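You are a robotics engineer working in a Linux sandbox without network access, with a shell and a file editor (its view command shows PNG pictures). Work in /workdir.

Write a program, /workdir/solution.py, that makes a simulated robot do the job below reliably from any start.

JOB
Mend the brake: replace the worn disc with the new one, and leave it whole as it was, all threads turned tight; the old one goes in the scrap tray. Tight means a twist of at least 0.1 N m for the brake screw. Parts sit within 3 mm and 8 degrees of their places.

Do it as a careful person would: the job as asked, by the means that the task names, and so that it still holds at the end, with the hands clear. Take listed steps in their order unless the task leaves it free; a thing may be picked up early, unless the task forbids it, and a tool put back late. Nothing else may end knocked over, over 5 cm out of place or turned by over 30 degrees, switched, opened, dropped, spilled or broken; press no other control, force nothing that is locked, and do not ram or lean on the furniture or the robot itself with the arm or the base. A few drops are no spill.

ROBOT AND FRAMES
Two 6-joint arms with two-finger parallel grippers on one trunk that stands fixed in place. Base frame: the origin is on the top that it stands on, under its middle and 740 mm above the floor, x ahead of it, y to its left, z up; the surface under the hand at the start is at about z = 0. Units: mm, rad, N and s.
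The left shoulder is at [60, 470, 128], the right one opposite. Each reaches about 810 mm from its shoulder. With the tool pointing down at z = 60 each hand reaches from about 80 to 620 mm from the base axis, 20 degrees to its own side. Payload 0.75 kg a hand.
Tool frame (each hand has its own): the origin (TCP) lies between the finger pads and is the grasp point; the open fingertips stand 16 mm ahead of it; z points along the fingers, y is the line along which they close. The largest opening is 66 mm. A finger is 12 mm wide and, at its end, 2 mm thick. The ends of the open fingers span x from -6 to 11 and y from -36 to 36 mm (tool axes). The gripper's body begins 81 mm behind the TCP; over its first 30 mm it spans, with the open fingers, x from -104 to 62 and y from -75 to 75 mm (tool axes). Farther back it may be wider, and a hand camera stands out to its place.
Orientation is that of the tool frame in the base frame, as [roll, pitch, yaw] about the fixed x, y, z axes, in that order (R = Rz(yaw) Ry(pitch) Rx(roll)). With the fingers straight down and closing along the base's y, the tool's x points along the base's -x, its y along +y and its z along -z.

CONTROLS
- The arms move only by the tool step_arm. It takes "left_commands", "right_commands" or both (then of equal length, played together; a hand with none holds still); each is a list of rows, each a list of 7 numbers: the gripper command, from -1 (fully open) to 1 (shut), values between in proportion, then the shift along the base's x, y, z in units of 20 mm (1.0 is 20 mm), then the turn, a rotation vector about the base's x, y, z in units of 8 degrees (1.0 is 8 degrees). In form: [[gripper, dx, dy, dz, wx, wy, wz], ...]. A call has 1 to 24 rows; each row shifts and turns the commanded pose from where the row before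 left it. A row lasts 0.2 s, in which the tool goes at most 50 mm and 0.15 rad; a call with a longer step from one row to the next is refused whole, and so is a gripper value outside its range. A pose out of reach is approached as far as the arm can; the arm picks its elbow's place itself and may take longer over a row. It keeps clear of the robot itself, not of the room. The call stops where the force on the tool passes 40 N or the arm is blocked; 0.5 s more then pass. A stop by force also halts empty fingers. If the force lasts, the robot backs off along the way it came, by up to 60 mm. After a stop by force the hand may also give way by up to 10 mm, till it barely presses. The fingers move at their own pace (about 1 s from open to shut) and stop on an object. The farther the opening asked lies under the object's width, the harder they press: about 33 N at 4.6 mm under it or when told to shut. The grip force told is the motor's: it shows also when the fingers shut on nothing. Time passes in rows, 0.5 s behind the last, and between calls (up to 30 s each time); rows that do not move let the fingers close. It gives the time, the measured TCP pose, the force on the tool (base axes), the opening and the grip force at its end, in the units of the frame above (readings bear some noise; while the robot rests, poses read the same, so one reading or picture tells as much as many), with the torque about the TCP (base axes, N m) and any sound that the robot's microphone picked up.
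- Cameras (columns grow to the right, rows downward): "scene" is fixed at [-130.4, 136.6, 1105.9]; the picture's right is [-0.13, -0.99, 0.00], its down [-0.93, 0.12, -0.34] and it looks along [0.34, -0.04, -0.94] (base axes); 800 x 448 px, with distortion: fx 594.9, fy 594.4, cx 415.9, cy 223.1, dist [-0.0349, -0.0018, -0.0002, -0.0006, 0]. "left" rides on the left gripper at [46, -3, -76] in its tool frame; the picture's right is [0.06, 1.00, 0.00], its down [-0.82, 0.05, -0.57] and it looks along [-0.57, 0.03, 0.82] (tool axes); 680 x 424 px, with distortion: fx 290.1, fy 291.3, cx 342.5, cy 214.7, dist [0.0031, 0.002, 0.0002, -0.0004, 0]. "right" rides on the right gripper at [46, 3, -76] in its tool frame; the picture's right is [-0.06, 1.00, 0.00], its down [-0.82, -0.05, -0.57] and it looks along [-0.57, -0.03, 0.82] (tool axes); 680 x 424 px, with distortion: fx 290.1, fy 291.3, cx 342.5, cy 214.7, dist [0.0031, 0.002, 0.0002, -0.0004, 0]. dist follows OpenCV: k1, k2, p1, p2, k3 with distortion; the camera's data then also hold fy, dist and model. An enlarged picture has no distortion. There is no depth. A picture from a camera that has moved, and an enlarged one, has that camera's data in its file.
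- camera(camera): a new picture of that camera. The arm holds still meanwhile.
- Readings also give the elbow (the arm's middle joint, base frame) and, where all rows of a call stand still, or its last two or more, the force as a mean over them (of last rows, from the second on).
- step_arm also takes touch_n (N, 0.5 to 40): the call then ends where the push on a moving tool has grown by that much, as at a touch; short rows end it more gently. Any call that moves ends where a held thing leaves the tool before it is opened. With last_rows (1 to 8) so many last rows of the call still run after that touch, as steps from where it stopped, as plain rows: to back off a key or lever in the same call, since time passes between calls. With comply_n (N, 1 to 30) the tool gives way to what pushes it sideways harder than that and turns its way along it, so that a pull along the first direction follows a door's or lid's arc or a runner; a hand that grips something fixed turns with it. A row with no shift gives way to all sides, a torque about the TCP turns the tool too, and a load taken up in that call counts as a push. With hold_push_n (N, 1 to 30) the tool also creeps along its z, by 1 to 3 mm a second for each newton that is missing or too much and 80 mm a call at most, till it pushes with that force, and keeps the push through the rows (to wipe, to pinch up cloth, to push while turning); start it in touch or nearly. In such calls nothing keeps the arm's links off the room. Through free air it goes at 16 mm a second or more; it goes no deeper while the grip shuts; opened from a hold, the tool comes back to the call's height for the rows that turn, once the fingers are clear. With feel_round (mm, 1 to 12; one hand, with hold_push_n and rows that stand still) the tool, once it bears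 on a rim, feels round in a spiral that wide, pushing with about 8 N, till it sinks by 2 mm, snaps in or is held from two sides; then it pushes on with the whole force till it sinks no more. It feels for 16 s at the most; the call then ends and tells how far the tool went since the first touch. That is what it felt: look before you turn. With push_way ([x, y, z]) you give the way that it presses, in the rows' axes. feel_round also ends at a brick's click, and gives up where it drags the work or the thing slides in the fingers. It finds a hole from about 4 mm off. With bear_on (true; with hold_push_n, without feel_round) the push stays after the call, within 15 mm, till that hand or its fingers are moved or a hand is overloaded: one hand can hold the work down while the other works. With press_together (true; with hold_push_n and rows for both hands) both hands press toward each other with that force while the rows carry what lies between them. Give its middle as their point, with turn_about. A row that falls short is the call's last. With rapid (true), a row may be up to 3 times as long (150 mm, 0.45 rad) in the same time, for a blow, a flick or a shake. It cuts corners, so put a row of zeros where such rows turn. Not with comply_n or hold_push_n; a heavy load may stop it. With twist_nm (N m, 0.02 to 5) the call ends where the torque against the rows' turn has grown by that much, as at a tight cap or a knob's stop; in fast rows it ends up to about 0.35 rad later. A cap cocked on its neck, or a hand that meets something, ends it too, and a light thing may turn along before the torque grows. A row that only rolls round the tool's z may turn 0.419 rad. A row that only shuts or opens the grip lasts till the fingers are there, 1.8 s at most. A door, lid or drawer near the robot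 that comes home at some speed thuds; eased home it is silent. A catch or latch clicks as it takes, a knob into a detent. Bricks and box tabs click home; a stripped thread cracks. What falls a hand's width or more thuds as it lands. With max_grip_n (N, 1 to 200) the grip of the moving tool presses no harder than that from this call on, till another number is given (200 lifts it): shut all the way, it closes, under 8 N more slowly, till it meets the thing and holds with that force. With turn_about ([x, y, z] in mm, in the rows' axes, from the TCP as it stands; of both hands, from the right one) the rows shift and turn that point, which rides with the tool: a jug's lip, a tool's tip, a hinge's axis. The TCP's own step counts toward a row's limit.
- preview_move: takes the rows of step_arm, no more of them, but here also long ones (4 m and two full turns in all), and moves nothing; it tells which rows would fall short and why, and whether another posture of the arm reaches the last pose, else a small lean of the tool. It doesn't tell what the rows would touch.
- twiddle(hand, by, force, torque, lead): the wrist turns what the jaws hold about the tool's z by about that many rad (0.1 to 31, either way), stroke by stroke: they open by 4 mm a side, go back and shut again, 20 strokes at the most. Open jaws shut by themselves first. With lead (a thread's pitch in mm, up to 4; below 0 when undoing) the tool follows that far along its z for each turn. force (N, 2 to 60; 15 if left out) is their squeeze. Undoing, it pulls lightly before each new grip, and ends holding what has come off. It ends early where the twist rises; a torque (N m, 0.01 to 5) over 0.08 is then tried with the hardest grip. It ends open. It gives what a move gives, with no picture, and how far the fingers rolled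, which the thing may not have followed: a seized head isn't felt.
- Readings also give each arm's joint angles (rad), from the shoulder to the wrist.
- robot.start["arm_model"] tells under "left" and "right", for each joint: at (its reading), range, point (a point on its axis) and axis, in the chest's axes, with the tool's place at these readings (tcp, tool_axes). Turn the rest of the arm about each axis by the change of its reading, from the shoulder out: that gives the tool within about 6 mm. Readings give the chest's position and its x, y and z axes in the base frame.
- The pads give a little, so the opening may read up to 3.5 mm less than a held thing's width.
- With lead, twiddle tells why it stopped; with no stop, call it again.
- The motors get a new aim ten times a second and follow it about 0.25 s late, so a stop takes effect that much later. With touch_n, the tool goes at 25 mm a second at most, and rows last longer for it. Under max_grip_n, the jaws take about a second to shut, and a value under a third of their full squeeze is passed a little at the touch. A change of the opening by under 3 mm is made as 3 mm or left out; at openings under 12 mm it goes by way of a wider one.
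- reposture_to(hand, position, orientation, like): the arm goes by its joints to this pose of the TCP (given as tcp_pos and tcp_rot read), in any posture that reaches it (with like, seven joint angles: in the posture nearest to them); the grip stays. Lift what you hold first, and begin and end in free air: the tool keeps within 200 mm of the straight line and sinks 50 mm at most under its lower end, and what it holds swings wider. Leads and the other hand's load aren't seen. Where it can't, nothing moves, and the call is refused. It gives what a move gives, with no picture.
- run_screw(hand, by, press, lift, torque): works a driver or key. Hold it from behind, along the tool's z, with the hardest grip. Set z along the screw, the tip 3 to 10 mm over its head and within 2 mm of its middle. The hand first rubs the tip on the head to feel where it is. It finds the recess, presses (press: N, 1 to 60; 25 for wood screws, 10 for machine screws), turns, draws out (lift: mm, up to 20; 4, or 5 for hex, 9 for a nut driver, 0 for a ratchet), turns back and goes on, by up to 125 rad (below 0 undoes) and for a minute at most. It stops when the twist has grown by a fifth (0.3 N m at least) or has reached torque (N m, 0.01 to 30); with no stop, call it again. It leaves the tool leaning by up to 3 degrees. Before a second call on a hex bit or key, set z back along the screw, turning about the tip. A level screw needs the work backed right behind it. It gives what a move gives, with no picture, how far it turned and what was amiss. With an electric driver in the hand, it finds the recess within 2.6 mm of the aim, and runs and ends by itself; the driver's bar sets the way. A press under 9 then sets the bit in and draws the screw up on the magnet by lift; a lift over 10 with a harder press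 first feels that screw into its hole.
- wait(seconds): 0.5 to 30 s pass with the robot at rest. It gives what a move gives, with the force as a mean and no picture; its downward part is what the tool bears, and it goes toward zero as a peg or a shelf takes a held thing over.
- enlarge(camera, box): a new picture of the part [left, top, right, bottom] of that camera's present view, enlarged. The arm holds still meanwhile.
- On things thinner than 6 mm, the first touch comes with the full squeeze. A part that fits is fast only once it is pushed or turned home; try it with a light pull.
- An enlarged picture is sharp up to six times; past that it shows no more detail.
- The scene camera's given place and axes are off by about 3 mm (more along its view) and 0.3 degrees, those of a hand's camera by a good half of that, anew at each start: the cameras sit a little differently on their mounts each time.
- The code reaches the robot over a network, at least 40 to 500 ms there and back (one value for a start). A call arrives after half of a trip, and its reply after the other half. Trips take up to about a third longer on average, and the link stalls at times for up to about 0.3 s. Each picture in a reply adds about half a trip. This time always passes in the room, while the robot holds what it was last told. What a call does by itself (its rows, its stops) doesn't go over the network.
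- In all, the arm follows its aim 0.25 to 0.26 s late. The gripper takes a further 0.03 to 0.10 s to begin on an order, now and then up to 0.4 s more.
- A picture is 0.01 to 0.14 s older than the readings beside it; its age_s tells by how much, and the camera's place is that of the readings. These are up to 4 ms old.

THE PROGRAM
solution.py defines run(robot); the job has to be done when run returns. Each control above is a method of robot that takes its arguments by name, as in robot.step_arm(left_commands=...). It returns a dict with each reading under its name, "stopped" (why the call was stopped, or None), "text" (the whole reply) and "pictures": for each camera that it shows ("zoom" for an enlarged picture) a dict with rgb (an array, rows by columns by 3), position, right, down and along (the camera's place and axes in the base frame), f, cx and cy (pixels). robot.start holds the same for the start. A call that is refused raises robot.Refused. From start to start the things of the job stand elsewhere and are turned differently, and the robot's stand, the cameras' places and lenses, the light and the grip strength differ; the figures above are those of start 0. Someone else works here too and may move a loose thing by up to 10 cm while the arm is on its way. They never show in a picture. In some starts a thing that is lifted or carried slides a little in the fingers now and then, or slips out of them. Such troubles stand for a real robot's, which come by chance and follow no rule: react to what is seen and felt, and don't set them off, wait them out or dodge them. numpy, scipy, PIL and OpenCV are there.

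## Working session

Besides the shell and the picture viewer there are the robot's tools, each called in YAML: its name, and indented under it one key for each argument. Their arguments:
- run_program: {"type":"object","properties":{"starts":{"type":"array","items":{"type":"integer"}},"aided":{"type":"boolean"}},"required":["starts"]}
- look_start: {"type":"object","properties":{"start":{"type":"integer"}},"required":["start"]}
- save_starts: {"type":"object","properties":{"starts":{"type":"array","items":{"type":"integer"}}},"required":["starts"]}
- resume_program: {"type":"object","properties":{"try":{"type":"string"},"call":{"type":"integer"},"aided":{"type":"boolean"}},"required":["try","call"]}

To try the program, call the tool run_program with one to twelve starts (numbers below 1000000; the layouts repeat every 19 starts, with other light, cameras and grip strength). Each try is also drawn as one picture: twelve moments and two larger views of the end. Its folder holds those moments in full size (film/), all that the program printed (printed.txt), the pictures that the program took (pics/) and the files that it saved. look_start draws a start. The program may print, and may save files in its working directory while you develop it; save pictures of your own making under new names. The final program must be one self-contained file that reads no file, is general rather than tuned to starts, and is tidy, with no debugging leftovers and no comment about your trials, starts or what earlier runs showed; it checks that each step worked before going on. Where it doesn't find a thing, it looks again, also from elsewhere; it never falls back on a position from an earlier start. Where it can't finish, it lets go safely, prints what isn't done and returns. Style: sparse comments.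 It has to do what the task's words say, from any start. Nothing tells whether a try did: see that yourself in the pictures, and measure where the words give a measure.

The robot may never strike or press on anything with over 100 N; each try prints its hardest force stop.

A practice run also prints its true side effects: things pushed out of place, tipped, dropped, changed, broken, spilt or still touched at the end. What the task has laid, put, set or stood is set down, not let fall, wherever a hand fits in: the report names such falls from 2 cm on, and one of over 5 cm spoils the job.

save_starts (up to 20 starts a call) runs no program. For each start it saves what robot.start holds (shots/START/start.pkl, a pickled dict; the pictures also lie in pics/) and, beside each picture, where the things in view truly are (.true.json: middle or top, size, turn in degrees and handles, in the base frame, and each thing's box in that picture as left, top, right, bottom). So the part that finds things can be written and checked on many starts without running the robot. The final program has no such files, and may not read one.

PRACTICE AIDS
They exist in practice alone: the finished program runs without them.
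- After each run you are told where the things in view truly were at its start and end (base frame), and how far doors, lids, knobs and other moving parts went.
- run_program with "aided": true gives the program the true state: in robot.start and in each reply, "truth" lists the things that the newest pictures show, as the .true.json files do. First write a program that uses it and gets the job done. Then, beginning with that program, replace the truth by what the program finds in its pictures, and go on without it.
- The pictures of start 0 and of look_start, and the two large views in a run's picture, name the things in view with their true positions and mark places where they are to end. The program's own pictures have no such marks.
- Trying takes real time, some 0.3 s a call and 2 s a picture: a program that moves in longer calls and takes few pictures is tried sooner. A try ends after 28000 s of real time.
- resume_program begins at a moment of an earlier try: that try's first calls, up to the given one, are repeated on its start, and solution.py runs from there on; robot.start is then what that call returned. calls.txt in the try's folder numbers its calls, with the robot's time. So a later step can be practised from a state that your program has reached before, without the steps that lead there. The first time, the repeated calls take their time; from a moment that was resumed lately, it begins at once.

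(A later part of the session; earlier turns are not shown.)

```bash
cd /workdir && sed -n 1580,2112p solution.py
```

```text
        return self.stroke(screw, -ROLL, IN, GAIN, turn) or np.inf

    def measure(self, screw):
        """See from aside how far a screw's head stands over its seat."""
        arm, M, head = self.fetch_driver(), self.motor.T, self.head(screw)
        away, arm.focus = unit((arm.points[0] - head) * (1, 1, 0)), arm.hold[:3, 3]
        self.go(arm, arm.stance(head + 26 * UP + 150 * away, arm.focus, np.sign(arm.roll) * np.pi / 2, 0.05), 122)
        view = self.align(arm, arm.picture(apply(M, oblong(50, 36, 90)), 1.45), 21, [(arm.true @ arm.hold, DRIVER)])
        rise = head_rise(view, M, screw.end)
        screw.place(rise, rise - 1.2, rise + 1.7)
        return screw.rise

    def undo(self, screw):
        """A loose screw catches its thread again as the bit goes in, and comes free only after a good turn inward.
        So every stroke that may begin on a loose screw begins with such a turn."""
        for _ in range(5):
            while screw.most < THREAD - 0.2:
                self.whirl(screw, ROLL, GAIN, OUT)
            if self.measure(screw) > 1.8:
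                strokes = round((THREAD + 0.8 - screw.rise) / 0.5)
                for _ in range(strokes + 5):
                    strokes -= bool(self.whirl(screw, 0.35, 0.5, IN, OUT))
                    if not strokes:
                        return screw.finish(OUT)
        raise Failed("a screw does not come undone")

    def run_in(self, screw, till):
        """Fast strokes, as long as the screw is sure to stand higher than till."""
        while screw.least > till:
            if self.whirl(screw, -ROLL, GAIN, IN) is False:
                break

    def tighten(self, screw):
        """A leaning bit also binds on a loose screw; a tight one holds as soon as the bit is in."""
        for twist, within in zip(np.linspace(TIGHT, 0.22, 4), (2.5, 2.8, 3.4, 6)):
            self.run_in(screw, FULL)
            held = any(self.snug(screw, twist) < within for _ in range(4))
            if self.measure(screw) < 1.5 and held:
                return screw.finish(IN)
            if screw.rise > 2.2 and held:
                self.undo(screw)
        raise Failed("a screw does not get tight")


# ---------------------------------------------------------------- the parts

PLAY = 12.0  # how much wider than a part the fingers open
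SHAFT_TOP = 104.0


def alike(A, B):
    return np.linalg.norm(tip_of(A) - tip_of(B)) < 20 and np.linalg.norm(rotvec(inv(A) @ B)) < 0.4


def plate_shows(view, T):
    """Whether the plate's lower edge is seen under a housing at T. On the table it is lost in the mirrored ground."""
    T = inv(view.T) @ T
    X, uv, normal, _ = edge_points(view, T, [Solid("plate", [lozenge(83.5), lozenge(92)])], [(T, HOUSING)], 3)
    band = np.abs(((view.project(apply(T, X + 8 * UP)) - uv) * normal).sum(1)) * (X[:, 2] < 84)
    offset, clear = edge_peaks(view, uv, normal, 6)
    shown = (clear * (np.abs(offset) < 0.12 * band[:, None] + 0.5)).max(1)[band > band.max() / 2]
    return shown.mean() > 0.36


def screws_hang(view, T):
    """With no plate under the housing, the ground pushes both its screws up."""
    return min(head_rise(view, T, end) for end in (1, -1)) < 1.8


class Fitting(Screwing):
    def strain(self, arm, T, part, blocks):
        """How hard it is for a hand to stand at T and over it: for its reach, and for the room around it."""
        spare = next((s for s in (0.06, 0.04, 0.02) if all(arm.reach(raised(T, z), s) is not None for z in (0, 40))), None)
        if spare is None:
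            return np.inf
        fingers = gaps(apply(raised(T, 6), finger_points(part.span + PLAY, (0, 5, 10, 16, 24, 34, 46))), blocks).min()
        body = apply(T, BODY_POINTS)
        room = min(2.5 * fingers, gaps(body, blocks).min(), body[:, 2].min() - 9)
        cramped = max(0, 14 - room) / 7 + max(0, body[:, 0].max() - 290) / 40 + arm.crowding(apply(T, -140 * UP))
        return np.inf if room < 4 else (0.06 - spare) * 25 + cramped

    def plan(self, part, goals):
        """The easiest way to bring a part to one of the goals: its cost, the arm, the grip and the goal."""
        if part.lost:
            raise Failed(f"the {part.name} is not found")
        blocks, start, best = self.blocks(part), self.where(part), (np.inf, None, None, None)
        holder, start = self.holder(part), raised(start, max(0, 3 - apply(start, part.pivot)[2]))
        if lean(start) > 8:  # what lies tilted may be set down so
            goals = goals + [pose(G[:3, 3], rolled(np.eye(4), heading(G) - heading(start))[:3, :3] @ start[:3, :3])
                             for G in goals if not self.aloft(part, G)]
        ways = [(0, holder, inv(holder.hold))] if holder else [(cost, arm, H) for cost, H in part.grips for arm in self.arms if not arm.load]
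        for cost, arm, H in ways:
            if cost < best[0] and not holder:
                cost += self.strain(arm, start @ H, part, blocks) + sum(alike(start @ H, T) for T in self.missed)
            for G in goals:
                if cost < best[0]:
                    best = min(best, (cost + self.strain(arm, G @ H, part, blocks), arm, H, G), key=lambda way: way[0])
        return best

    def clearings(self, arm, part):
        """Poses for a part on bare ground within an arm's easy reach, the best places first."""
        side, start, (X, room) = np.sign(arm.rest[1, 3]), self.where(part), self.bare_ground(arm, part)
        spare, out = room(X) - part.radius - 8, X[..., 0] + 0.24 * side * X[..., 1] - 215
        cost = np.abs(out) / 40 - np.minimum(spare, 20) / 8 + np.linalg.norm(X - apply(start, part.pivot), axis=2) / 300
        cost += 4 * arm.crowding(X)
        cost[(spare <= 0) | (X[..., 0] > arm.front)] = np.inf
        while np.isfinite(cost.min()):
            at = X[np.unravel_index(cost.argmin(), cost.shape)]
            cost[np.linalg.norm(X - at, axis=2) < 30] = np.inf
            poses = [flat(*at[:2], 4 - part.foot, heading(start) + a) for a in np.radians(sorted(range(-180, 180, 15), key=abs))]
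            yield [T for T in poses if room(apply(T, np.outer((1, -1), (part.length, 0, 0)))).min() > 8]

    def see_part(self, arm, part, reach):
        """Bring a hand and a part into one frame: by the motor if the part sits on it."""
        if part.seated:
            return self.sight(arm, reach)
        view = arm.picture(apply(part.T, part.corners), 1.45 + reach / 25)
        others = [(self.motor.T, BARE[:3] + STUDS)] + [(self.where(self.housing), HOUSING)] * (part is self.plate)
        T = part.fit(view, [part.T], reach + 5, others, (0, -10, 10) if reach > 15 else (0,), 1.0 if reach > 15 else 0.4)
        if T is None:
            raise Failed(f"the {part.name} is not where it was")
        part.T = T

    def see_load(self, arm, view=None, strict=False):
        """Strictly, it must not have tilted in the fingers; nor may the cover have sunk, as it does when it loses its plate."""
        part, guess = arm.load, arm.true @ arm.hold
        view = view or arm.picture(apply(guess, part.corners), 1.3)
        T = part.fit(view, [guess], 0, doubt=0.4, least=0.8)
        if T is None:
            hinge = pose(part.pivot)
            swings = [guess @ hinge @ pose(R=rot(a * inv(arm.hold)[:3, 1])) @ inv(hinge) for a in (0, -0.2, 0.2, -0.4, 0.4)]
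            T = part.fit(view, swings, 8, turns=(0, -10, 10))
        if T is None:
            raise Failed(f"the {part.name} is not seen in the hand")
        arm.hold = inv(arm.true) @ T
        arm.focus = apply(arm.hold, part.foot * UP)
        sunk = (part.pivot - apply(inv(guess) @ T, part.pivot))[2]
        if strict and (lean(inv(guess) @ T) > 7 or part is self.cover and sunk > 3.5):
            raise Failed(f"the {part.name} has slid in the fingers")
        return T

    def grasp(self, part, goals):
        """Grip a part so that it can be brought to one of the goals. Gives the arm and that goal."""
        for _ in range(3):
            cost, arm, H, G = self.plan(part, goals)
            if arm is None:
                raise Failed(f"the {part.name} is out of reach")
            before = self.where(part)
            arm.opening, arm.focus = OPEN, apply(inv(H), part.pivot)
            self.go(arm, arm.first([raised(backed(before @ H, 60 - up), up) for up in (0, 30, 60)], 0.02))
            self.see_part(arm, part, 25)
            start = self.where(part)
            if lean(inv(before) @ start) < 5 and self.strain(arm, start @ H, part, self.blocks(part)) < cost + 1:
                break
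        arm.opening = part.span + PLAY
        arm.move(raised(start @ H, 20), 20)
        self.see_part(arm, part, 0)
        start = self.where(part)
        T = raised(start @ H, -2.5 * (part.seated and part in (self.cover, self.plate)))
        self.missed.append(T)
        arm.settle(raised(T, 18), 1.2, 3.0, 1.5, 4)
        arm.follow([raised(T, z) for z in (14, 10, 6)])
        arm.settle(arm.above(T, 4), 1.0, 2.0, 2.0, 5)
        arm.sink(-arm.miss(T)[0][2])
        if np.linalg.norm(arm.miss(T)[0]) > 4.5 or abs(arm.grip(0) - part.span) > 5:
            raise Failed(f"the {part.name} was missed")
        self.missed.pop()
        arm.load, arm.hold = part, inv(arm.true) @ start
        self.refuge = start if self.aloft(part, G) else G
        return arm, G

    def take(self, part, goals):
        if self.holder(part):
            _, arm, _, G = self.plan(part, goals)
            if arm is None:
                raise Failed(f"the {part.name} can't be brought to its place")
            return arm, G
        arm, G = self.grasp(part, goals)
        self.lift(arm)
        part.T = self.see_load(arm, strict=self.aloft(part, G))
        return arm, G

    def lift(self, arm):
        part, T = arm.load, arm.true
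        if self.aloft(part, T @ arm.hold) and not arm.creep(raised(T, 9), -7):
            arm.creep(T, 3)
            self.let_go(arm)
            raise Failed(f"the {part.name} does not come off")
        self.seat(part, False)
        arm.follow([raised(T, z) for z in (3, 6, 10, 15, 19, 24, 32, 40) if z > -arm.miss(T)[0][2]])

    def unload(self, arm):
        """Get rid of a part after a failure."""
        part = arm.load
        if part.seated:
            return self.let_go(arm)
        foot = apply(arm.true @ arm.hold, part.foot * UP) - self.motor.middle
        if np.hypot(*foot[:2]) < 70 and -20 < foot[2] < 30:
            self.lift(arm)
        if self.aloft(part, self.refuge):
            return self.put_aside(part)
        self.set_down(arm, self.refuge)

    def let_go(self, arm):
        part, arm.load = arm.load, None
        part.T, T = arm.true @ arm.hold, arm.true
        arm.grip(part.span + PLAY)
        arm.follow([raised(T, z) for z in (5, 12, 22, 40)])

    def set_down(self, arm, G):
        """Lower the load till the ground bears it."""
        part, T = arm.load, G @ inv(arm.hold)
        self.go(arm, raised(T, 28))
        arm.settle(arm.above(T, 15), 2, 3, 2, 3)
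        arm.creep(raised(T, -25), 5)
        if arm.miss(T)[0][2] < -17:
            self.refuge = arm.true @ arm.hold @ pose(100 * UP)
            raise Failed(f"something lies where the {part.name} is to go")
        self.let_go(arm)
        self.see_part(arm, part, 8)

    def put_aside(self, part):
        self.busy = part
        arm = self.holder(part) or self.plan(part, [self.where(part)])[1]
        for goals in islice(self.clearings(arm, part), 8) if arm else ():
            if self.plan(part, goals)[1]:
                return self.set_down(*self.take(part, goals))
        raise Failed(f"the {part.name} can't be put aside")

    def side_views(self, part):
        """Pictures of a part from aside, the easiest first."""
        T, blocks, views = self.where(part), self.blocks(part), []
        middle = apply(T, part.pivot)
        for arm, turn in product(self.arms, np.radians(range(0, 360, 15))):
            way = circle(1, 0)[round((heading(T) + turn) * 24 / np.pi) % 48]
            H = hand_pose(middle + 110 * way + 125 * UP, np.arctan2(way[1], way[0]))
            sight_line = np.linspace(middle + 45 * unit(way + UP), apply(H, arm.mount[:3, 3]), 20)
            if not arm.load and gaps(sight_line, blocks[1:]).min() > 18:
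                views.append((self.strain(arm, H, part, blocks) + np.cos(turn) ** 2 + np.linalg.norm(arm.tip - tip_of(H)) / 300, arm, H))
        for cost, arm, H in sorted(views, key=lambda view: view[0])[:6:3]:
            if cost < np.inf:
                arm.opening = OPEN
                self.go(arm, H)
                yield arm.picture(apply(T, part.corners), 2.2)

    def came_apart(self):
        """The plate can slip out from under the housing unfelt. If it has, they are two from now on."""
        if self.cover not in self.layers:
            return False
        missing = False
        for view in self.side_views(self.cover):
            T = self.housing.fit(view, [self.where(self.cover)], 25, turns=(0, -6, 6))
            if T is not None:
                missing = not (plate_shows(view, T) if self.aloft(self.cover) else screws_hang(view, T))
                if not missing:
                    break
        if missing:
            self.layers[:], self.busy = [self.housing, self.plate], self.plate
            self.housing.T = self.where(self.cover)
            self.plate.T, self.plate.lost = pose((self.motor.middle - self.housing.middle) / 2) @ self.housing.T, True
            self.seat(self.plate, False)
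        return missing

    def scrap(self, part):
        self.busy, goals = part, [self.tray.T @ flat(0, 0, 8, a) for a in np.radians(range(0, 360, 20))]
        if not self.aloft(part) and self.plan(part, goals)[1] is None:
            self.put_aside(part)
        arm, G = self.take(part, goals)
        self.go(arm, raised(G @ inv(arm.hold), 110))
        view, before = arm.picture(), self.tray.T
        held = [(self.see_load(arm, view), part.body)]
        T = self.tray.fit(view, [before], 30, held, (0, -8, 8))
        for guess in self.tray.guesses(view) if T is None else ():
            T = self.tray.fit(view, [guess], 45, held, self.tray.turns)
        if T is None:
            self.put_aside(part)
            self.find(self.tray, near=self.tray.middle)
            raise Failed("the tray is not where it was")
        self.tray.T = self.tray.settled(T)
        self.refuge = pose((self.tray.T - before)[:3, 3] * (1, 1, 0)) @ G
        self.set_down(arm, self.refuge)

    def scrapped(self, part):
        x, y, z = apply(inv(self.tray.T) @ self.where(part), part.pivot)
        return not part.lost and not self.holder(part) and abs(x) < 48 and abs(y) < 38 and z < 20

    def watch_load(self, arm, reach):
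        """See the part in the hand and the motor behind it."""
        part = arm.load
        marks = np.vstack([apply(self.motor.T, oblong(55, 45, 60)), apply(arm.true @ arm.hold, part.corners)])
        view = arm.picture(marks, 1.05 + reach / 80)
        self.align(arm, view, reach, [(self.see_load(arm, view, True), part.body)])

    def wriggle(self, arm, T):
        """Roll a part that sticks to and fro, under the push that is on it, till it is down at T."""
        for turn in np.radians([3, 3, -3, -3, -3, -3, 3, 3]):
            if arm.miss(T)[0][2] < 0:
                arm.play([rolled(arm.aim, turn)] * 2)

    def thread(self, arm, G, entry, tight):
        """Lower the load past a height at which it may catch. A tight fit is pushed harder."""
        def over(z):
            return raised(G @ inv(arm.hold), z)

        for _ in range(4):
            for across in (0.7, 0.4):
                self.watch_load(arm, 0)
                arm.settle(arm.above(over(entry), 3), across, 1.2, 2 * across, 8)
            arm.creep(over(entry - 3.5), 10 if tight else 5)
            if tight:
                self.wriggle(arm, over(entry - 3.2))
            self.watch_load(arm, 0)
            if arm.miss(over(entry - 3.2))[0][2] > 0:
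                return
            arm.creep(over(entry + 2), -8)
        raise Failed(f"the {arm.load.name} does not go on")

    def see_on_motor(self, arm, part, guesses, reach):
        """Whether a part shows on the motor, near one of the guesses."""
        arm.opening = OPEN
        self.overlook(arm, arm.roll)
        view = self.sight(arm, 12 + reach, [(guesses[0], part.body)])
        for _ in range(2):
            T = part.fit(view, guesses, reach, turns=part.turns if reach else (0, -4, 4), doubt=1.0 if reach else 0.3,
                         least=0.75 if reach else None)
            if T is None:
                return False
            self.align(arm, view, 0, [(T, part.body)])
            guesses, reach = [T], 0
        part.T = T
        return True

    def misfit(self, part):
        """How far the rim of a part lies from where it should on the motor."""
        rim = part.pivot + np.outer((1, -1), (min(PITCH, part.length), 0, 0))
        return min(np.linalg.norm((apply(part.T, rim) - apply(G, rim)) * (1, 1, 0.6), axis=1).max() for G in self.seats(part))

    def trace(self, part):
        """Find a part again: on the motor, if there is room for it, else on the table."""
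        G, part.T = self.seats(part)[0], self.where(part)
        self.seat(part, False)
        over = (self.housing, self.plate, self.worn, self.new) if part.body is DISC else (self.housing,)
        if not any(other.seated for other in over) and (self.aloft(part) or part.lost):
            free = [arm for arm in self.arms if not arm.load]
            arm = min(free, key=lambda arm: np.linalg.norm(arm.points[0] - self.motor.middle))
            if self.see_on_motor(arm, part, [G, raised(G, 16)], 20):
                part.T, part.lost = rolled(part.T, np.pi * (part.T[:3, 0] @ G[:3, 0] < 0)), False
                return self.seat(part, self.misfit(part) < 3)
        self.find(part, near=part.middle)

    def mount(self, part):
        self.busy = part
        if self.plan(part, self.seats(part))[0] > 3.5:
            self.put_aside(part)
        arm, G = self.take(part, self.seats(part))
        tall, T = SHAFT_TOP - G[2, 3] - part.foot, G @ inv(arm.hold)
        beside = [pose(T[:3, :2] @ (30, y) * (1, 1, 0) + (x, 0, tall + 30)) @ T for y in (-65, 65, -40, 40, 0) for x in (0, 20, 40, 60)]
        self.go(arm, arm.first([P for P in beside if np.hypot(*P[:2, 3]) > 130] + [raised(T, tall + 30)], 0.03))
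        self.watch_load(arm, 25)
        arm.move(raised(G @ inv(arm.hold), tall + 24), 25)
        arm.settle(raised(G @ inv(arm.hold), tall + 12), 1.5, 3, 2, 3)
        self.thread(arm, G, tall, False)
        if tall - 5 > part.snug + 8:
            arm.follow([raised(G @ inv(arm.hold), z) for z in np.linspace(tall - 8, part.snug + 6, 3)])
        self.thread(arm, G, part.snug, True)
        arm.creep(raised(G @ inv(arm.hold), -1.0), 7)
        self.wriggle(arm, raised(G @ inv(arm.hold), 2.2))
        self.let_go(arm)
        if not self.see_on_motor(arm, part, [G], 0) or self.misfit(part) > 4:
            raise Failed(f"the {part.name} does not lie on its seat")
        self.seat(part, True)

    def straighten(self, part):
        """Turn a part right where it lies on the motor."""
        self.busy = part
        arm, G = self.grasp(part, self.seats(part))
        arm.focus = apply(arm.hold, part.pivot)
        for _ in range(3):
            self.watch_load(arm, 0)
            turn = heading(G @ inv(arm.true @ arm.hold))
            if abs(turn) > 0.012:
                arm.settle(spun(arm.true, arm.focus, turn), 1.0, 2.0, 0.4, 4)
        self.let_go(arm)
        if not self.see_on_motor(arm, part, [G], 0):
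            raise Failed(f"the {part.name} does not lie on its seat")


# ---------------------------------------------------------------- the job


class Job(Fitting):
    def __init__(self, robot):
        super().__init__(robot)
        self.screws = [Screw(1), Screw(-1)]
        self.steps = [("finding the things", self.survey),
                      ("undoing the screws", self.loosen),
                      ("laying the driver down", self.clear_hands),
                      ("taking the cover off", self.open),
                      ("putting the worn disc in the scrap tray", self.discard),
                      ("fitting the new disc", self.renew),
                      ("putting the cover back", self.close),
                      ("tightening the screws", self.fasten),
                      ("putting the driver back", self.return_driver)]

    def loosen(self):
        for screw in self.screws:
            if screw.home != OUT:
                self.undo(screw)

    def clear_hands(self):
        """A new disc that lies awkwardly is moved first, while the driver is not in the way."""
        if self.holder(self.driver) and not self.new.lost and 1.5 < self.plan(self.new, [self.new.T])[0] < np.inf:
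            self.put_aside(self.new)
        self.return_driver()

    def open(self):
        for part in self.layers:
            if self.aloft(part) or self.holder(part) or part.lost:
                self.put_aside(part)
        if self.came_apart():
            raise Failed("the plate has slipped out")

    def discard(self):
        if not self.scrapped(self.worn):
            self.scrap(self.worn)
        if not self.scrapped(self.worn):
            raise Failed("the worn disc is not in the tray")

    def renew(self):
        if not self.new.seated:
            self.mount(self.new)

    def close(self):
        """The housing lies loose on the plate, and is set right by itself if its screws are off the posts."""
        if self.housing in self.layers and self.aloft(self.housing) and not self.plate.seated:
            self.put_aside(self.housing)
        for part in self.layers[::-1]:
            if not part.seated:
                self.mount(part)
        if self.came_apart():
            raise Failed("the plate has slipped out")
        self.housing.T, self.layers[:] = self.layers[0].T, [self.housing, self.plate]
        if self.misfit(self.housing) > 1.3:
            self.straighten(self.housing)

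    def fasten(self):
        """The first screw is only started, so that the cover can still shift for the second."""
        self.run_in(self.screws[0], 1.5)
        for screw in self.screws[::-1]:
            if screw.home != IN:
                self.tighten(screw)

    def withdraw(self):
        """Get the hands out of whatever they were at, set a held part down and park."""
        for arm in sorted(self.arms, key=lambda arm: arm.load is not None):
            with suppress(Failed, self.robot.Refused):
                if isinstance(arm.load, Part):
                    self.unload(arm)
                elif not arm.load and np.linalg.norm(arm.tip - tip_of(arm.rest)) > 40:
                    arm.grip(min(OPEN, max(arm.opening, arm.width + 10)))
                    arm.move(arm.first([backed(arm.true, by) for by in (115, 50, 20, 0)]), 20)
            with suppress(Failed, self.robot.Refused):
                self.park(arm)

    def look_again(self):
        """Find the motor again, and the thing that was being handled."""
        thing, body = self.busy, self.motor.body
        if self.motor.T is None or thing is self.motor:
            return
        with suppress(Failed, self.robot.Refused):
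            self.motor.body = BARE
            self.find_motor()
        self.motor.body = body
        with suppress(Failed, self.robot.Refused):
            if thing is self.driver and not self.holder(thing):
                self.find(thing, near=thing.middle)
            elif not self.holder(thing):
                self.trace(thing)
                if thing is self.cover and self.came_apart():
                    self.trace(self.plate)

    def work(self):
        """Go through the steps; gives those that are left undone."""
        at, failures = 0, [0] * len(self.steps)
        while at < len(self.steps):
            name, step = self.steps[at]
            try:
                step()
                at += 1
            except (Failed, self.robot.Refused) as trouble:
                print(f"{name}: {trouble}")
                failures[at] += 1
                if failures[at] > 6:
                    break
                if step == self.open and self.cover.seated and failures[at] == 2:
                    at = 1
                    for screw in self.screws:
                        screw.place(THREAD, 0, THREAD)
                self.withdraw()
                self.look_again()
        return [name for name, _ in self.steps[at:]]

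    def give_up(self):
        self.withdraw()
        with suppress(Failed, self.robot.Refused):
            self.return_driver()
        for arm in self.arms:
            with suppress(Failed, self.robot.Refused):
                if arm.load:
                    self.abandon(arm)
        self.withdraw()

    def abandon(self, arm):
        """Lower whatever is still held till it touches, and open."""
        place = np.array([self.motor.middle[0] + 30, 0.55 * arm.rest[1, 3], 0])
        tilt = np.radians(45 * (arm.load is self.driver and from_behind(arm)))
        poses = [leaning(place, toward, tilt, 0) for toward in np.radians(range(0, 360, 45))]
        T = arm.first([raised(T, 30 - apply(T @ arm.hold, arm.load.corners)[:, 2].min()) for T in poses])
        self.go(arm, T)
        for z in range(5, 50, 5):
            if arm.force[2] < 10:
                arm.follow([raised(T, -z)])
        arm.load = None
        arm.grip(OPEN)


def run(robot):
    job = Job(robot)
    left = job.work()
    if left:
        job.give_up()
    print("Not done: " + "; ".join(left) if left else "The brake is mended.")
```

run_program:
  starts: [399,400,401,403,405,406,408,409,411,414,416,417]
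  aided: false

```text
start 399: the program ran to its end; ended at 1339 s after 823 calls; force stops 0; side effects: none; picture: runs/076_start399/film.png
truly, at the start (base frame, mm): joint motor middle [146.0, -77.0, 52.0], turned -109.0 degrees; new disc middle [15.0, 154.0, 13.0], turned -54.0 degrees; pressure plate middle [146.0, -77.0, 88.0], turned -109.0 degrees; green magnet housing middle [146.0, -77.0, 102.0], turned -109.0 degrees; brake screw middle [156.0, -45.0, 96.0], turned -109.0 degrees; brake screw middle [135.0, -109.0, 96.0], turned -109.0 degrees; worn disc middle [146.0, -77.0, 80.0], turned -109.0 degrees; scrap tray top [114.0, -254.0, 4.0], turned -97.0 degrees; cross screwdriver middle [205.0, 261.0, 24.0], turned -78.0 degrees; scrap tray middle [114.0, -254.0, 15.0], turned -97.0 degrees; repair board middle [126.0, 245.0, 9.0], turned -78.0 degrees; blue hose plug middle [65.0, 692.0, 16.0], turned 0.0 degrees
truly, at the end (base frame, mm): joint motor middle [146.0, -77.0, 52.0], turned -109.0 degrees; new disc middle [145.0, -77.0, 80.0], turned -18.0 degrees; pressure plate middle [145.0, -77.0, 88.0], turned -109.0 degrees; green magnet housing middle [145.0, -77.0, 102.0], turned -109.0 degrees; brake screw middle [156.0, -45.0, 96.0], turned 117.0 degrees; brake screw middle [135.0, -109.0, 96.0], turned -44.0 degrees; worn disc middle [117.0, -251.0, 8.0], turned -98.0 degrees; scrap tray top [117.0, -250.0, 4.0], turned -97.0 degrees; cross screwdriver middle [206.0, 261.0, 24.0], turned -79.0 degrees; repair board middle [126.0, 245.0, 9.0], turned -78.0 degrees; scrap tray middle [117.0, -250.0, 15.0], turned -97.0 degrees; green hose plug middle [106.0, 692.0, 16.0], turned 0.0 degrees; blue hose plug middle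 [65.0, 692.0, 16.0], turned 0.0 degrees
putting the cover back: the cover slipped out of the hand
The brake is mended.

start 400: the program ran to its end; ended at 1161 s after 715 calls; force stops 0; side effects: none; picture: runs/076_start400/film.png
truly, at the start (base frame, mm): joint motor middle [253.0, -59.0, 52.0], turned -100.0 degrees; new disc middle [9.0, 98.0, 10.0], turned -153.0 degrees; pressure plate middle [253.0, -59.0, 88.0], turned -100.0 degrees; green magnet housing middle [253.0, -59.0, 102.0], turned -100.0 degrees; brake screw middle [259.0, -26.0, 96.0], turned -100.0 degrees; brake screw middle [248.0, -93.0, 96.0], turned -100.0 degrees; scrap tray top [133.0, -247.0, 4.0], turned -110.0 degrees; brake leaflet middle [470.0, 19.0, 133.0], turned -83.0 degrees; cross screwdriver middle [205.0, 253.0, 24.0], turned -78.0 degrees; scrap tray middle [133.0, -247.0, 15.0], turned -110.0 degrees; repair board middle [127.0, 236.0, 9.0], turned -78.0 degrees
truly, at the end (base frame, mm): joint motor middle [253.0, -59.0, 52.0], turned -100.0 degrees; pressure plate middle [254.0, -59.0, 88.0], turned -100.0 degrees; green magnet housing middle [254.0, -59.0, 102.0], turned -100.0 degrees; brake screw middle [259.0, -26.0, 96.0], turned -167.0 degrees; brake screw middle [248.0, -93.0, 96.0], turned 10.0 degrees; worn disc middle [129.0, -259.0, 8.0], turned -110.0 degrees; scrap tray top [133.0, -247.0, 4.0], turned -110.0 degrees; cross screwdriver middle [204.0, 252.0, 24.0], turned -79.0 degrees; scrap tray middle [133.0, -247.0, 15.0], turned -110.0 degrees; repair board middle [127.0, 236.0, 9.0], turned -78.0 degrees
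The brake is mended.

start 401: the program ran to its end; ended at 1406 s after 969 calls; force stops 0; side effects: none; picture: runs/076_start401/film.png
truly, at the start (base frame, mm): joint motor middle [189.0, -61.0, 52.0], turned -55.0 degrees; new disc middle [77.0, 192.0, 13.0], turned -90.0 degrees; pressure plate middle [189.0, -61.0, 88.0], turned -55.0 degrees; green magnet housing middle [189.0, -61.0, 102.0], turned -55.0 degrees; brake screw middle [170.0, -34.0, 96.0], turned -55.0 degrees; brake screw middle [208.0, -89.0, 96.0], turned -55.0 degrees; worn disc middle [189.0, -61.0, 80.0], turned -55.0 degrees; scrap tray top [138.0, -269.0, 4.0], turned -99.0 degrees; scrap tray middle [138.0, -269.0, 15.0], turned -99.0 degrees; cross screwdriver middle [230.0, 270.0, 24.0], turned -74.0 degrees; repair board middle [153.0, 248.0, 9.0], turned -74.0 degrees; blue hose plug middle [65.0, 692.0, 16.0], turned 0.0 degrees
truly, at the end (base frame, mm): joint motor middle [189.0, -61.0, 52.0], turned -55.0 degrees; new disc middle [189.0, -61.0, 80.0], turned -55.0 degrees; pressure plate middle [189.0, -62.0, 88.0], turned -55.0 degrees; green magnet housing middle [189.0, -61.0, 102.0], turned -55.0 degrees; brake screw middle [170.0, -33.0, 96.0], turned 99.0 degrees; brake screw middle [209.0, -89.0, 96.0], turned -52.0 degrees; worn disc middle [137.0, -266.0, 8.0], turned 82.0 degrees; scrap tray top [135.0, -264.0, 4.0], turned -99.0 degrees; cross screwdriver middle [232.0, 269.0, 24.0], turned -75.0 degrees; repair board middle [153.0, 248.0, 9.0], turned -74.0 degrees; scrap tray middle [135.0, -264.0, 15.0], turned -99.0 degrees; blue hose plug middle [65.0, 692.0, 16.0], turned 0.0 degrees
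putting the cover back: the cover does not go on
putting the cover back: the plate has slipped out
The brake is mended.

start 403: the program ran to its end; ended at 1487 s after 980 calls; force stops 0; side effects: none; picture: runs/076_start403/film.png
truly, at the start (base frame, mm): joint motor middle [125.0, 18.0, 52.0], turned -95.0 degrees; new disc middle [-32.0, 234.0, 13.0], turned 162.0 degrees; pressure plate middle [125.0, 18.0, 88.0], turned -95.0 degrees; green magnet housing middle [125.0, 18.0, 102.0], turned -95.0 degrees; brake screw middle [128.0, 52.0, 96.0], turned -95.0 degrees; scrap tray top [12.0, -242.0, 4.0], turned -110.0 degrees; brake leaflet middle [379.0, 23.0, 133.0], turned -94.0 degrees; cross screwdriver middle [103.0, 225.0, 24.0], turned -102.0 degrees; scrap tray middle [12.0, -242.0, 15.0], turned -110.0 degrees; repair board middle [25.0, 242.0, 9.0], turned -102.0 degrees
truly, at the end (base frame, mm): joint motor middle [125.0, 18.0, 52.0], turned -95.0 degrees; new disc middle [125.0, 18.0, 80.0], turned -94.0 degrees; pressure plate middle [125.0, 18.0, 88.0], turned -94.0 degrees; green magnet housing middle [125.0, 18.0, 102.0], turned -95.0 degrees; brake screw middle [128.0, 52.0, 96.0], turned 63.0 degrees; brake screw middle [122.0, -16.0, 96.0], turned -60.0 degrees; worn disc middle [11.0, -239.0, 8.0], turned -50.0 degrees; scrap tray top [13.0, -237.0, 4.0], turned -109.0 degrees; cross screwdriver middle [104.0, 222.0, 24.0], turned -103.0 degrees
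laying the driver down: the driver slipped out of the hand
fitting the new disc: the new disc slipped out of the hand
fitting the new disc: the new disc slipped out of the hand
fitting the new disc: the new disc has slid in the fingers
The brake is mended.

start 405: the program ran to its end; ended at 1043 s after 687 calls; force stops 0; side effects: none; picture: runs/076_start405/film.png
truly, at the start (base frame, mm): joint motor middle [230.0, 48.0, 52.0], turned 139.0 degrees; new disc middle [227.0, -175.0, 13.0], turned -97.0 degrees; pressure plate middle [230.0, 48.0, 88.0], turned 139.0 degrees; green magnet housing middle [230.0, 48.0, 102.0], turned 139.0 degrees; brake screw middle [256.0, 26.0, 96.0], turned 139.0 degrees; brake screw middle [204.0, 70.0, 96.0], turned 139.0 degrees; worn disc middle [230.0, 48.0, 80.0], turned 139.0 degrees; scrap tray top [172.0, 226.0, 4.0], turned 83.0 degrees; scrap tray middle [172.0, 226.0, 15.0], turned 83.0 degrees; yellow hose plug middle [276.0, -692.0, 16.0], turned 180.0 degrees; blue hose plug middle [235.0, -692.0, 16.0], turned 180.0 degrees; green hose plug middle [194.0, -692.0, 16.0], turned 180.0 degrees; red hose plug middle [153.0, -692.0, 16.0], turned 180.0 degrees; repair board middle [163.0, -236.0, 9.0], turned 69.0 degrees; cross screwdriver middle [88.0, -208.0, 24.0], turned 69.0 degrees
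truly, at the end (base frame, mm): joint motor middle [230.0, 48.0, 52.0], turned 139.0 degrees; new disc middle [230.0, 48.0, 80.0], turned -40.0 degrees; pressure plate middle [230.0, 48.0, 88.0], turned 139.0 degrees; green magnet housing middle [230.0, 48.0, 102.0], turned 140.0 degrees; brake screw middle [256.0, 26.0, 96.0], turned -25.0 degrees; brake screw middle [204.0, 70.0, 96.0], turned 149.0 degrees; worn disc middle [168.0, 227.0, 8.0], turned 43.0 degrees; scrap tray top [167.0, 227.0, 4.0], turned 83.0 degrees; yellow hose plug middle [276.0, -692.0, 16.0], turned 180.0 degrees; blue hose plug middle [235.0, -692.0, 16.0], turned 180.0 degrees; repair board middle [163.0, -236.0, 9.0], turned 69.0 degrees; green hose plug middle [194.0, -692.0, 16.0], turned 180.0 degrees; scrap tray middle [167.0, 227.0, 15.0], turned 83.0 degrees; red hose plug middle [153.0, -692.0, 16.0], turned 180.0 degrees; cross screwdriver middle [87.0, -204.0, 24.0], turned 68.0 degrees
The brake is mended.

start 406: the program ran to its end; ended at 1165 s after 841 calls; force stops 0; side effects: none; picture: runs/076_start406/film.png
truly, at the start (base frame, mm): joint motor middle [144.0, 2.0, 52.0], turned -140.0 degrees; new disc middle [39.0, 188.0, 13.0], turned 161.0 degrees; pressure plate middle [144.0, 2.0, 88.0], turned -140.0 degrees; green magnet housing middle [144.0, 2.0, 102.0], turned -140.0 degrees; brake screw middle [170.0, 24.0, 96.0], turned -140.0 degrees; brake screw middle [118.0, -19.0, 96.0], turned -140.0 degrees; worn disc middle [144.0, 2.0, 80.0], turned -140.0 degrees; brake leaflet middle [398.0, -69.0, 133.0], turned -94.0 degrees; cross screwdriver middle [181.0, 246.0, 24.0], turned -81.0 degrees; repair board middle [102.0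, 233.0, 9.0], turned -81.0 degrees
truly, at the end (base frame, mm): joint motor middle [144.0, 2.0, 52.0], turned -140.0 degrees; new disc middle [144.0, 2.0, 80.0], turned -140.0 degrees; pressure plate middle [144.0, 2.0, 88.0], turned -140.0 degrees; green magnet housing middle [144.0, 2.0, 102.0], turned -141.0 degrees; brake screw middle [170.0, 24.0, 96.0], turned 135.0 degrees; brake screw middle [118.0, -20.0, 96.0], turned -46.0 degrees; worn disc middle [59.0, -291.0, 8.0], turned -122.0 degrees; cross screwdriver middle [184.0, 243.0, 24.0], turned -81.0 degrees; scrap tray middle [59.0, -289.0, 15.0], turned -82.0 degrees; repair board middle [102.0, 233.0, 9.0], turned -81.0 degrees
undoing the screws: the motor is not where it was
The brake is mended.

start 408: the program ran to its end; ended at 1212 s after 706 calls; force stops 0; side effects: none; picture: runs/076_start408/film.png
truly, at the start (base frame, mm): joint motor middle [171.0, -14.0, 52.0], turned -129.0 degrees; new disc middle [82.0, 196.0, 13.0], turned 149.0 degrees; pressure plate middle [171.0, -14.0, 88.0], turned -129.0 degrees; green magnet housing middle [171.0, -14.0, 102.0], turned -129.0 degrees; brake screw middle [192.0, 13.0, 96.0], turned -129.0 degrees; brake screw middle [149.0, -40.0, 96.0], turned -129.0 degrees; scrap tray top [132.0, -247.0, 4.0], turned -94.0 degrees; brake leaflet middle [446.0, -2.0, 133.0], turned -82.0 degrees; cross screwdriver middle [224.0, 246.0, 24.0], turned -85.0 degrees; repair board middle [145.0, 239.0, 9.0], turned -85.0 degrees; scrap tray middle [132.0, -247.0, 15.0], turned -94.0 degrees
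truly, at the end (base frame, mm): joint motor middle [171.0, -14.0, 52.0], turned -129.0 degrees; new disc middle [171.0, -14.0, 80.0], turned -130.0 degrees; pressure plate middle [171.0, -14.0, 88.0], turned -130.0 degrees; green magnet housing middle [171.0, -14.0, 102.0], turned -129.0 degrees; brake screw middle [192.0, 13.0, 96.0], turned -160.0 degrees; brake screw middle [149.0, -40.0, 96.0], turned -141.0 degrees; cross screwdriver middle [227.0, 245.0, 24.0], turned -85.0 degrees; scrap tray middle [135.0, -252.0, 15.0], turned -94.0 degrees; repair board middle [145.0, 239.0, 9.0], turned -85.0 degrees; red hose plug middle [147.0, 692.0, 16.0], turned 0.0 degrees
The brake is mended.

start 409: the program ran to its end; ended at 1006 s after 703 calls; force stops 0; side effects: none; picture: runs/076_start409/film.png
truly, at the start (base frame, mm): joint motor middle [130.0, 51.0, 52.0], turned 68.0 degrees; new disc middle [60.0, -206.0, 13.0], turned 176.0 degrees; pressure plate middle [130.0, 51.0, 88.0], turned 68.0 degrees; green magnet housing middle [130.0, 51.0, 102.0], turned 68.0 degrees; brake screw middle [117.0, 19.0, 96.0], turned 68.0 degrees; brake screw middle [143.0, 82.0, 96.0], turned 68.0 degrees; scrap tray top [88.0, 235.0, 4.0], turned 85.0 degrees; scrap tray middle [88.0, 235.0, 15.0], turned 85.0 degrees
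truly, at the end (base frame, mm): joint motor middle [130.0, 51.0, 52.0], turned 68.0 degrees; new disc middle [130.0, 51.0, 80.0], turned 157.0 degrees; pressure plate middle [130.0, 50.0, 88.0], turned 68.0 degrees; green magnet housing middle [130.0, 50.0, 102.0], turned 68.0 degrees; brake screw middle [117.0, 19.0, 96.0], turned 119.0 degrees; brake screw middle [143.0, 82.0, 96.0], turned 123.0 degrees; worn disc middle [90.0, 233.0, 8.0], turned 86.0 degrees; scrap tray top [91.0, 230.0, 4.0], turned 85.0 degrees; yellow hose plug middle [176.0, -692.0, 16.0], turned 180.0 degrees; blue hose plug middle [135.0, -692.0, 16.0], turned 180.0 degrees; scrap tray middle [91.0, 230.0, 15.0], turned 85.0 degrees; green hose plug middle [94.0, -692.0, 16.0], turned 180.0 degrees
The brake is mended.

start 411: the program ran to its end; ended at 1256 s after 752 calls; force stops 0; side effects: none; picture: runs/076_start411/film.png
truly, at the start (base frame, mm): joint motor middle [189.0, 84.0, 52.0], turned 120.0 degrees; new disc middle [290.0, -132.0, 13.0], turned -2.0 degrees; pressure plate middle [189.0, 84.0, 88.0], turned 120.0 degrees; green magnet housing middle [189.0, 84.0, 102.0], turned 120.0 degrees; brake screw middle [206.0, 55.0, 96.0], turned 120.0 degrees; brake screw middle [172.0, 113.0, 96.0], turned 120.0 degrees; worn disc middle [189.0, 84.0, 80.0], turned 120.0 degrees; scrap tray top [178.0, 250.0, 4.0], turned 93.0 degrees; yellow hose plug middle [276.0, -692.0, 16.0], turned 180.0 degrees; blue hose plug middle [235.0, -692.0, 16.0], turned 180.0 degrees; green hose plug middle [194.0, -692.0, 16.0], turned 180.0 degrees; scrap tray middle [178.0, 250.0, 15.0], turned 93.0 degrees; red hose plug middle [153.0, -692.0, 16.0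], turned 180.0 degrees; repair board middle [170.0, -233.0, 9.0], turned 93.0 degrees; cross screwdriver middle [90.0, -238.0, 24.0], turned 93.0 degrees
truly, at the end (base frame, mm): joint motor middle [188.0, 89.0, 52.0], turned 123.0 degrees; new disc middle [189.0, 89.0, 80.0], turned 123.0 degrees; pressure plate middle [188.0, 89.0, 88.0], turned 123.0 degrees; green magnet housing middle [188.0, 89.0, 102.0], turned 123.0 degrees; brake screw middle [207.0, 61.0, 96.0], turned -44.0 degrees; brake screw middle [170.0, 118.0, 96.0], turned -120.0 degrees; worn disc middle [170.0, 248.0, 8.0], turned 93.0 degrees; scrap tray top [173.0, 249.0, 4.0], turned 93.0 degrees; scrap tray middle [173.0, 249.0, 15.0], turned 93.0 degrees; yellow hose plug middle [276.0, -692.0, 16.0], turned 180.0 degrees; blue hose plug middle [235.0, -692.0, 16.0], turned 180.0 degrees; green hose plug middle [194.0, -692.0, 16.0], turned 180.0 degrees; repair board middle [170.0, -233.0, 9.0], turned 93.0 degrees; red hose plug middle [153.0, -692.0, 16.0], turned 180.0 degrees; cross screwdriver middle [90.0, -236.0, 24.0], turned 94.0 degrees
putting the cover back: the cover was missed
The brake is mended.

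start 414: the program ran to its end; ended at 1332 s after 796 calls; force stops 0; side effects: none; picture: runs/076_start414/film.png
truly, at the start (base frame, mm): joint motor middle [173.0, 19.0, 52.0], turned 127.0 degrees; new disc middle [290.0, -154.0, 4.0], turned -27.0 degrees; pressure plate middle [173.0, 19.0, 88.0], turned 127.0 degrees; green magnet housing middle [173.0, 19.0, 102.0], turned 127.0 degrees; brake screw middle [194.0, -8.0, 96.0], turned 127.0 degrees; brake screw middle [153.0, 46.0, 96.0], turned 127.0 degrees; worn disc middle [173.0, 19.0, 80.0], turned 127.0 degrees; scrap tray top [138.0, 289.0, 4.0], turned 91.0 degrees; scrap tray middle [138.0, 289.0, 15.0], turned 91.0 degrees; repair board middle [100.0, -246.0, 9.0], turned 85.0 degrees; cross screwdriver middle [20.0, -239.0, 24.0], turned 85.0 degrees
truly, at the end (base frame, mm): joint motor middle [173.0, 19.0, 52.0], turned 127.0 degrees; new disc middle [173.0, 20.0, 80.0], turned 37.0 degrees; pressure plate middle [173.0, 20.0, 88.0], turned 127.0 degrees; green magnet housing middle [173.0, 20.0, 102.0], turned 127.0 degrees; brake screw middle [194.0, -8.0, 96.0], turned 101.0 degrees; brake screw middle [152.0, 46.0, 96.0], turned -79.0 degrees; worn disc middle [141.0, 290.0, 8.0], turned -28.0 degrees; scrap tray top [144.0, 290.0, 4.0], turned 91.0 degrees; yellow hose plug middle [226.0, -642.0, 16.0], turned 180.0 degrees; blue hose plug middle [185.0, -642.0, 16.0], turned 180.0 degrees; scrap tray middle [144.0, 290.0, 15.0], turned 91.0 degrees; green hose plug middle [144.0, -642.0, 16.0], turned 180.0 degrees; red hose plug middle [103.0, -642.0, 16.0], turned 180.0 degrees; repair board middle [100.0, -246.0, 9.0], turned 85.0 degrees; cross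 screwdriver middle [21.0, -237.0, 24.0], turned 85.0 degrees
laying the driver down: the driver was missed
taking the cover off: the cover was missed
The brake is mended.

start 416: the program ran to its end; ended at 1262 s after 734 calls; force stops 0; side effects: none; picture: runs/076_start416/film.png
truly, at the start (base frame, mm): joint motor middle [179.0, -75.0, 52.0], turned -58.0 degrees; new disc middle [12.0, 89.0, 9.0], turned -27.0 degrees; pressure plate middle [179.0, -75.0, 88.0], turned -58.0 degrees; green magnet housing middle [179.0, -75.0, 102.0], turned -58.0 degrees; brake screw middle [161.0, -46.0, 96.0], turned -58.0 degrees; brake screw middle [197.0, -104.0, 96.0], turned -58.0 degrees; scrap tray top [122.0, -278.0, 4.0], turned -94.0 degrees; scrap tray middle [122.0, -278.0, 15.0], turned -94.0 degrees; cross screwdriver middle [223.0, 231.0, 24.0], turned -88.0 degrees; brake leaflet middle [429.0, -27.0, 133.0], turned -95.0 degrees; repair board middle [143.0, 228.0, 9.0], turned -88.0 degrees
truly, at the end (base frame, mm): joint motor middle [179.0, -74.0, 52.0], turned -59.0 degrees; new disc middle [179.0, -75.0, 80.0], turned 31.0 degrees; pressure plate middle [179.0, -74.0, 88.0], turned -59.0 degrees; green magnet housing middle [179.0, -74.0, 102.0], turned -59.0 degrees; brake screw middle [161.0, -45.0, 96.0], turned -151.0 degrees; brake screw middle [197.0, -103.0, 96.0], turned -157.0 degrees; worn disc middle [119.0, -274.0, 8.0], turned -94.0 degrees; scrap tray top [120.0, -273.0, 4.0], turned -94.0 degrees; cross screwdriver middle [226.0, 229.0, 24.0], turned -88.0 degrees; scrap tray middle [120.0, -273.0, 15.0], turned -94.0 degrees; red hose plug middle [147.0, 692.0, 16.0], turned 0.0 degrees; repair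 board middle [143.0, 228.0, 9.0], turned -88.0 degrees; green hose plug middle [106.0, 692.0, 16.0], turned 0.0 degrees; blue hose plug middle [65.0, 692.0, 16.0], turned 0.0 degrees
taking the cover off: the cover was missed
The brake is mended.

start 417: the program ran to its end; ended at 1563 s after 1159 calls; force stops 0; side effects: none; picture: runs/076_start417/film.png
truly, at the start (base frame, mm): joint motor middle [112.0, 29.0, 52.0], turned -92.0 degrees; new disc middle [265.0, 15.0, 4.0], turned -145.0 degrees; pressure plate middle [112.0, 29.0, 88.0], turned -92.0 degrees; green magnet housing middle [112.0, 29.0, 102.0], turned -92.0 degrees; brake screw middle [113.0, 63.0, 96.0], turned -92.0 degrees; brake screw middle [111.0, -5.0, 96.0], turned -92.0 degrees; scrap tray top [120.0, -241.0, 4.0], turned -92.0 degrees; brake leaflet middle [450.0, -12.0, 133.0], turned -101.0 degrees; cross screwdriver middle [213.0, 262.0, 24.0], turned -81.0 degrees; scrap tray middle [120.0, -241.0, 15.0], turned -92.0 degrees; repair board middle [134.0, 250.0, 9.0], turned -81.0 degrees
truly, at the end (base frame, mm): joint motor middle [111.0, 29.0, 52.0], turned -92.0 degrees; pressure plate middle [111.0, 29.0, 88.0], turned -92.0 degrees; green magnet housing middle [111.0, 29.0, 102.0], turned -93.0 degrees; brake screw middle [112.0, 63.0, 96.0], turned -93.0 degrees; brake screw middle [110.0, -5.0, 96.0], turned -149.0 degrees; worn disc middle [121.0, -239.0, 8.0], turned -31.0 degrees; scrap tray top [119.0, -235.0, 4.0], turned -92.0 degrees; cross screwdriver middle [210.0, 260.0, 24.0], turned -82.0 degrees; repair board middle [134.0, 250.0, 9.0], turned -81.0 degrees; red hose plug middle [147.0, 692.0, 16.0], turned 0.0 degrees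; scrap tray middle [119.0, -235.0, 15.0], turned -92.0 degrees; green hose plug middle [106.0, 692.0, 16.0], turned 0.0 degrees
tightening the screws: the driver slipped out of the hand
putting the driver back: the driver slipped out of the hand
The brake is mended.
```

```bash
cd /workdir && cmp solution.py /tmp/sol_clean_a.py && echo same && ls runs | tail -13 && ls runs/076_start408 runs/076_start408/film
```

```text
same
075_start398
076_start399
076_start400
076_start401
076_start403
076_start405
076_start406
076_start408
076_start409
076_start411
076_start414
076_start416
076_start417
runs/076_start408:
calls.txt
film
film.png
pics
printed.txt
solution.py

runs/076_start408/film:
00_0s.png
01_35s.png
02_88s.png
03_131s.png
04_188s.png
05_268s.png
06_420s.png
07_581s.png
08_720s.png
09_842s.png
10_1037s.png
11_1212s.png
```

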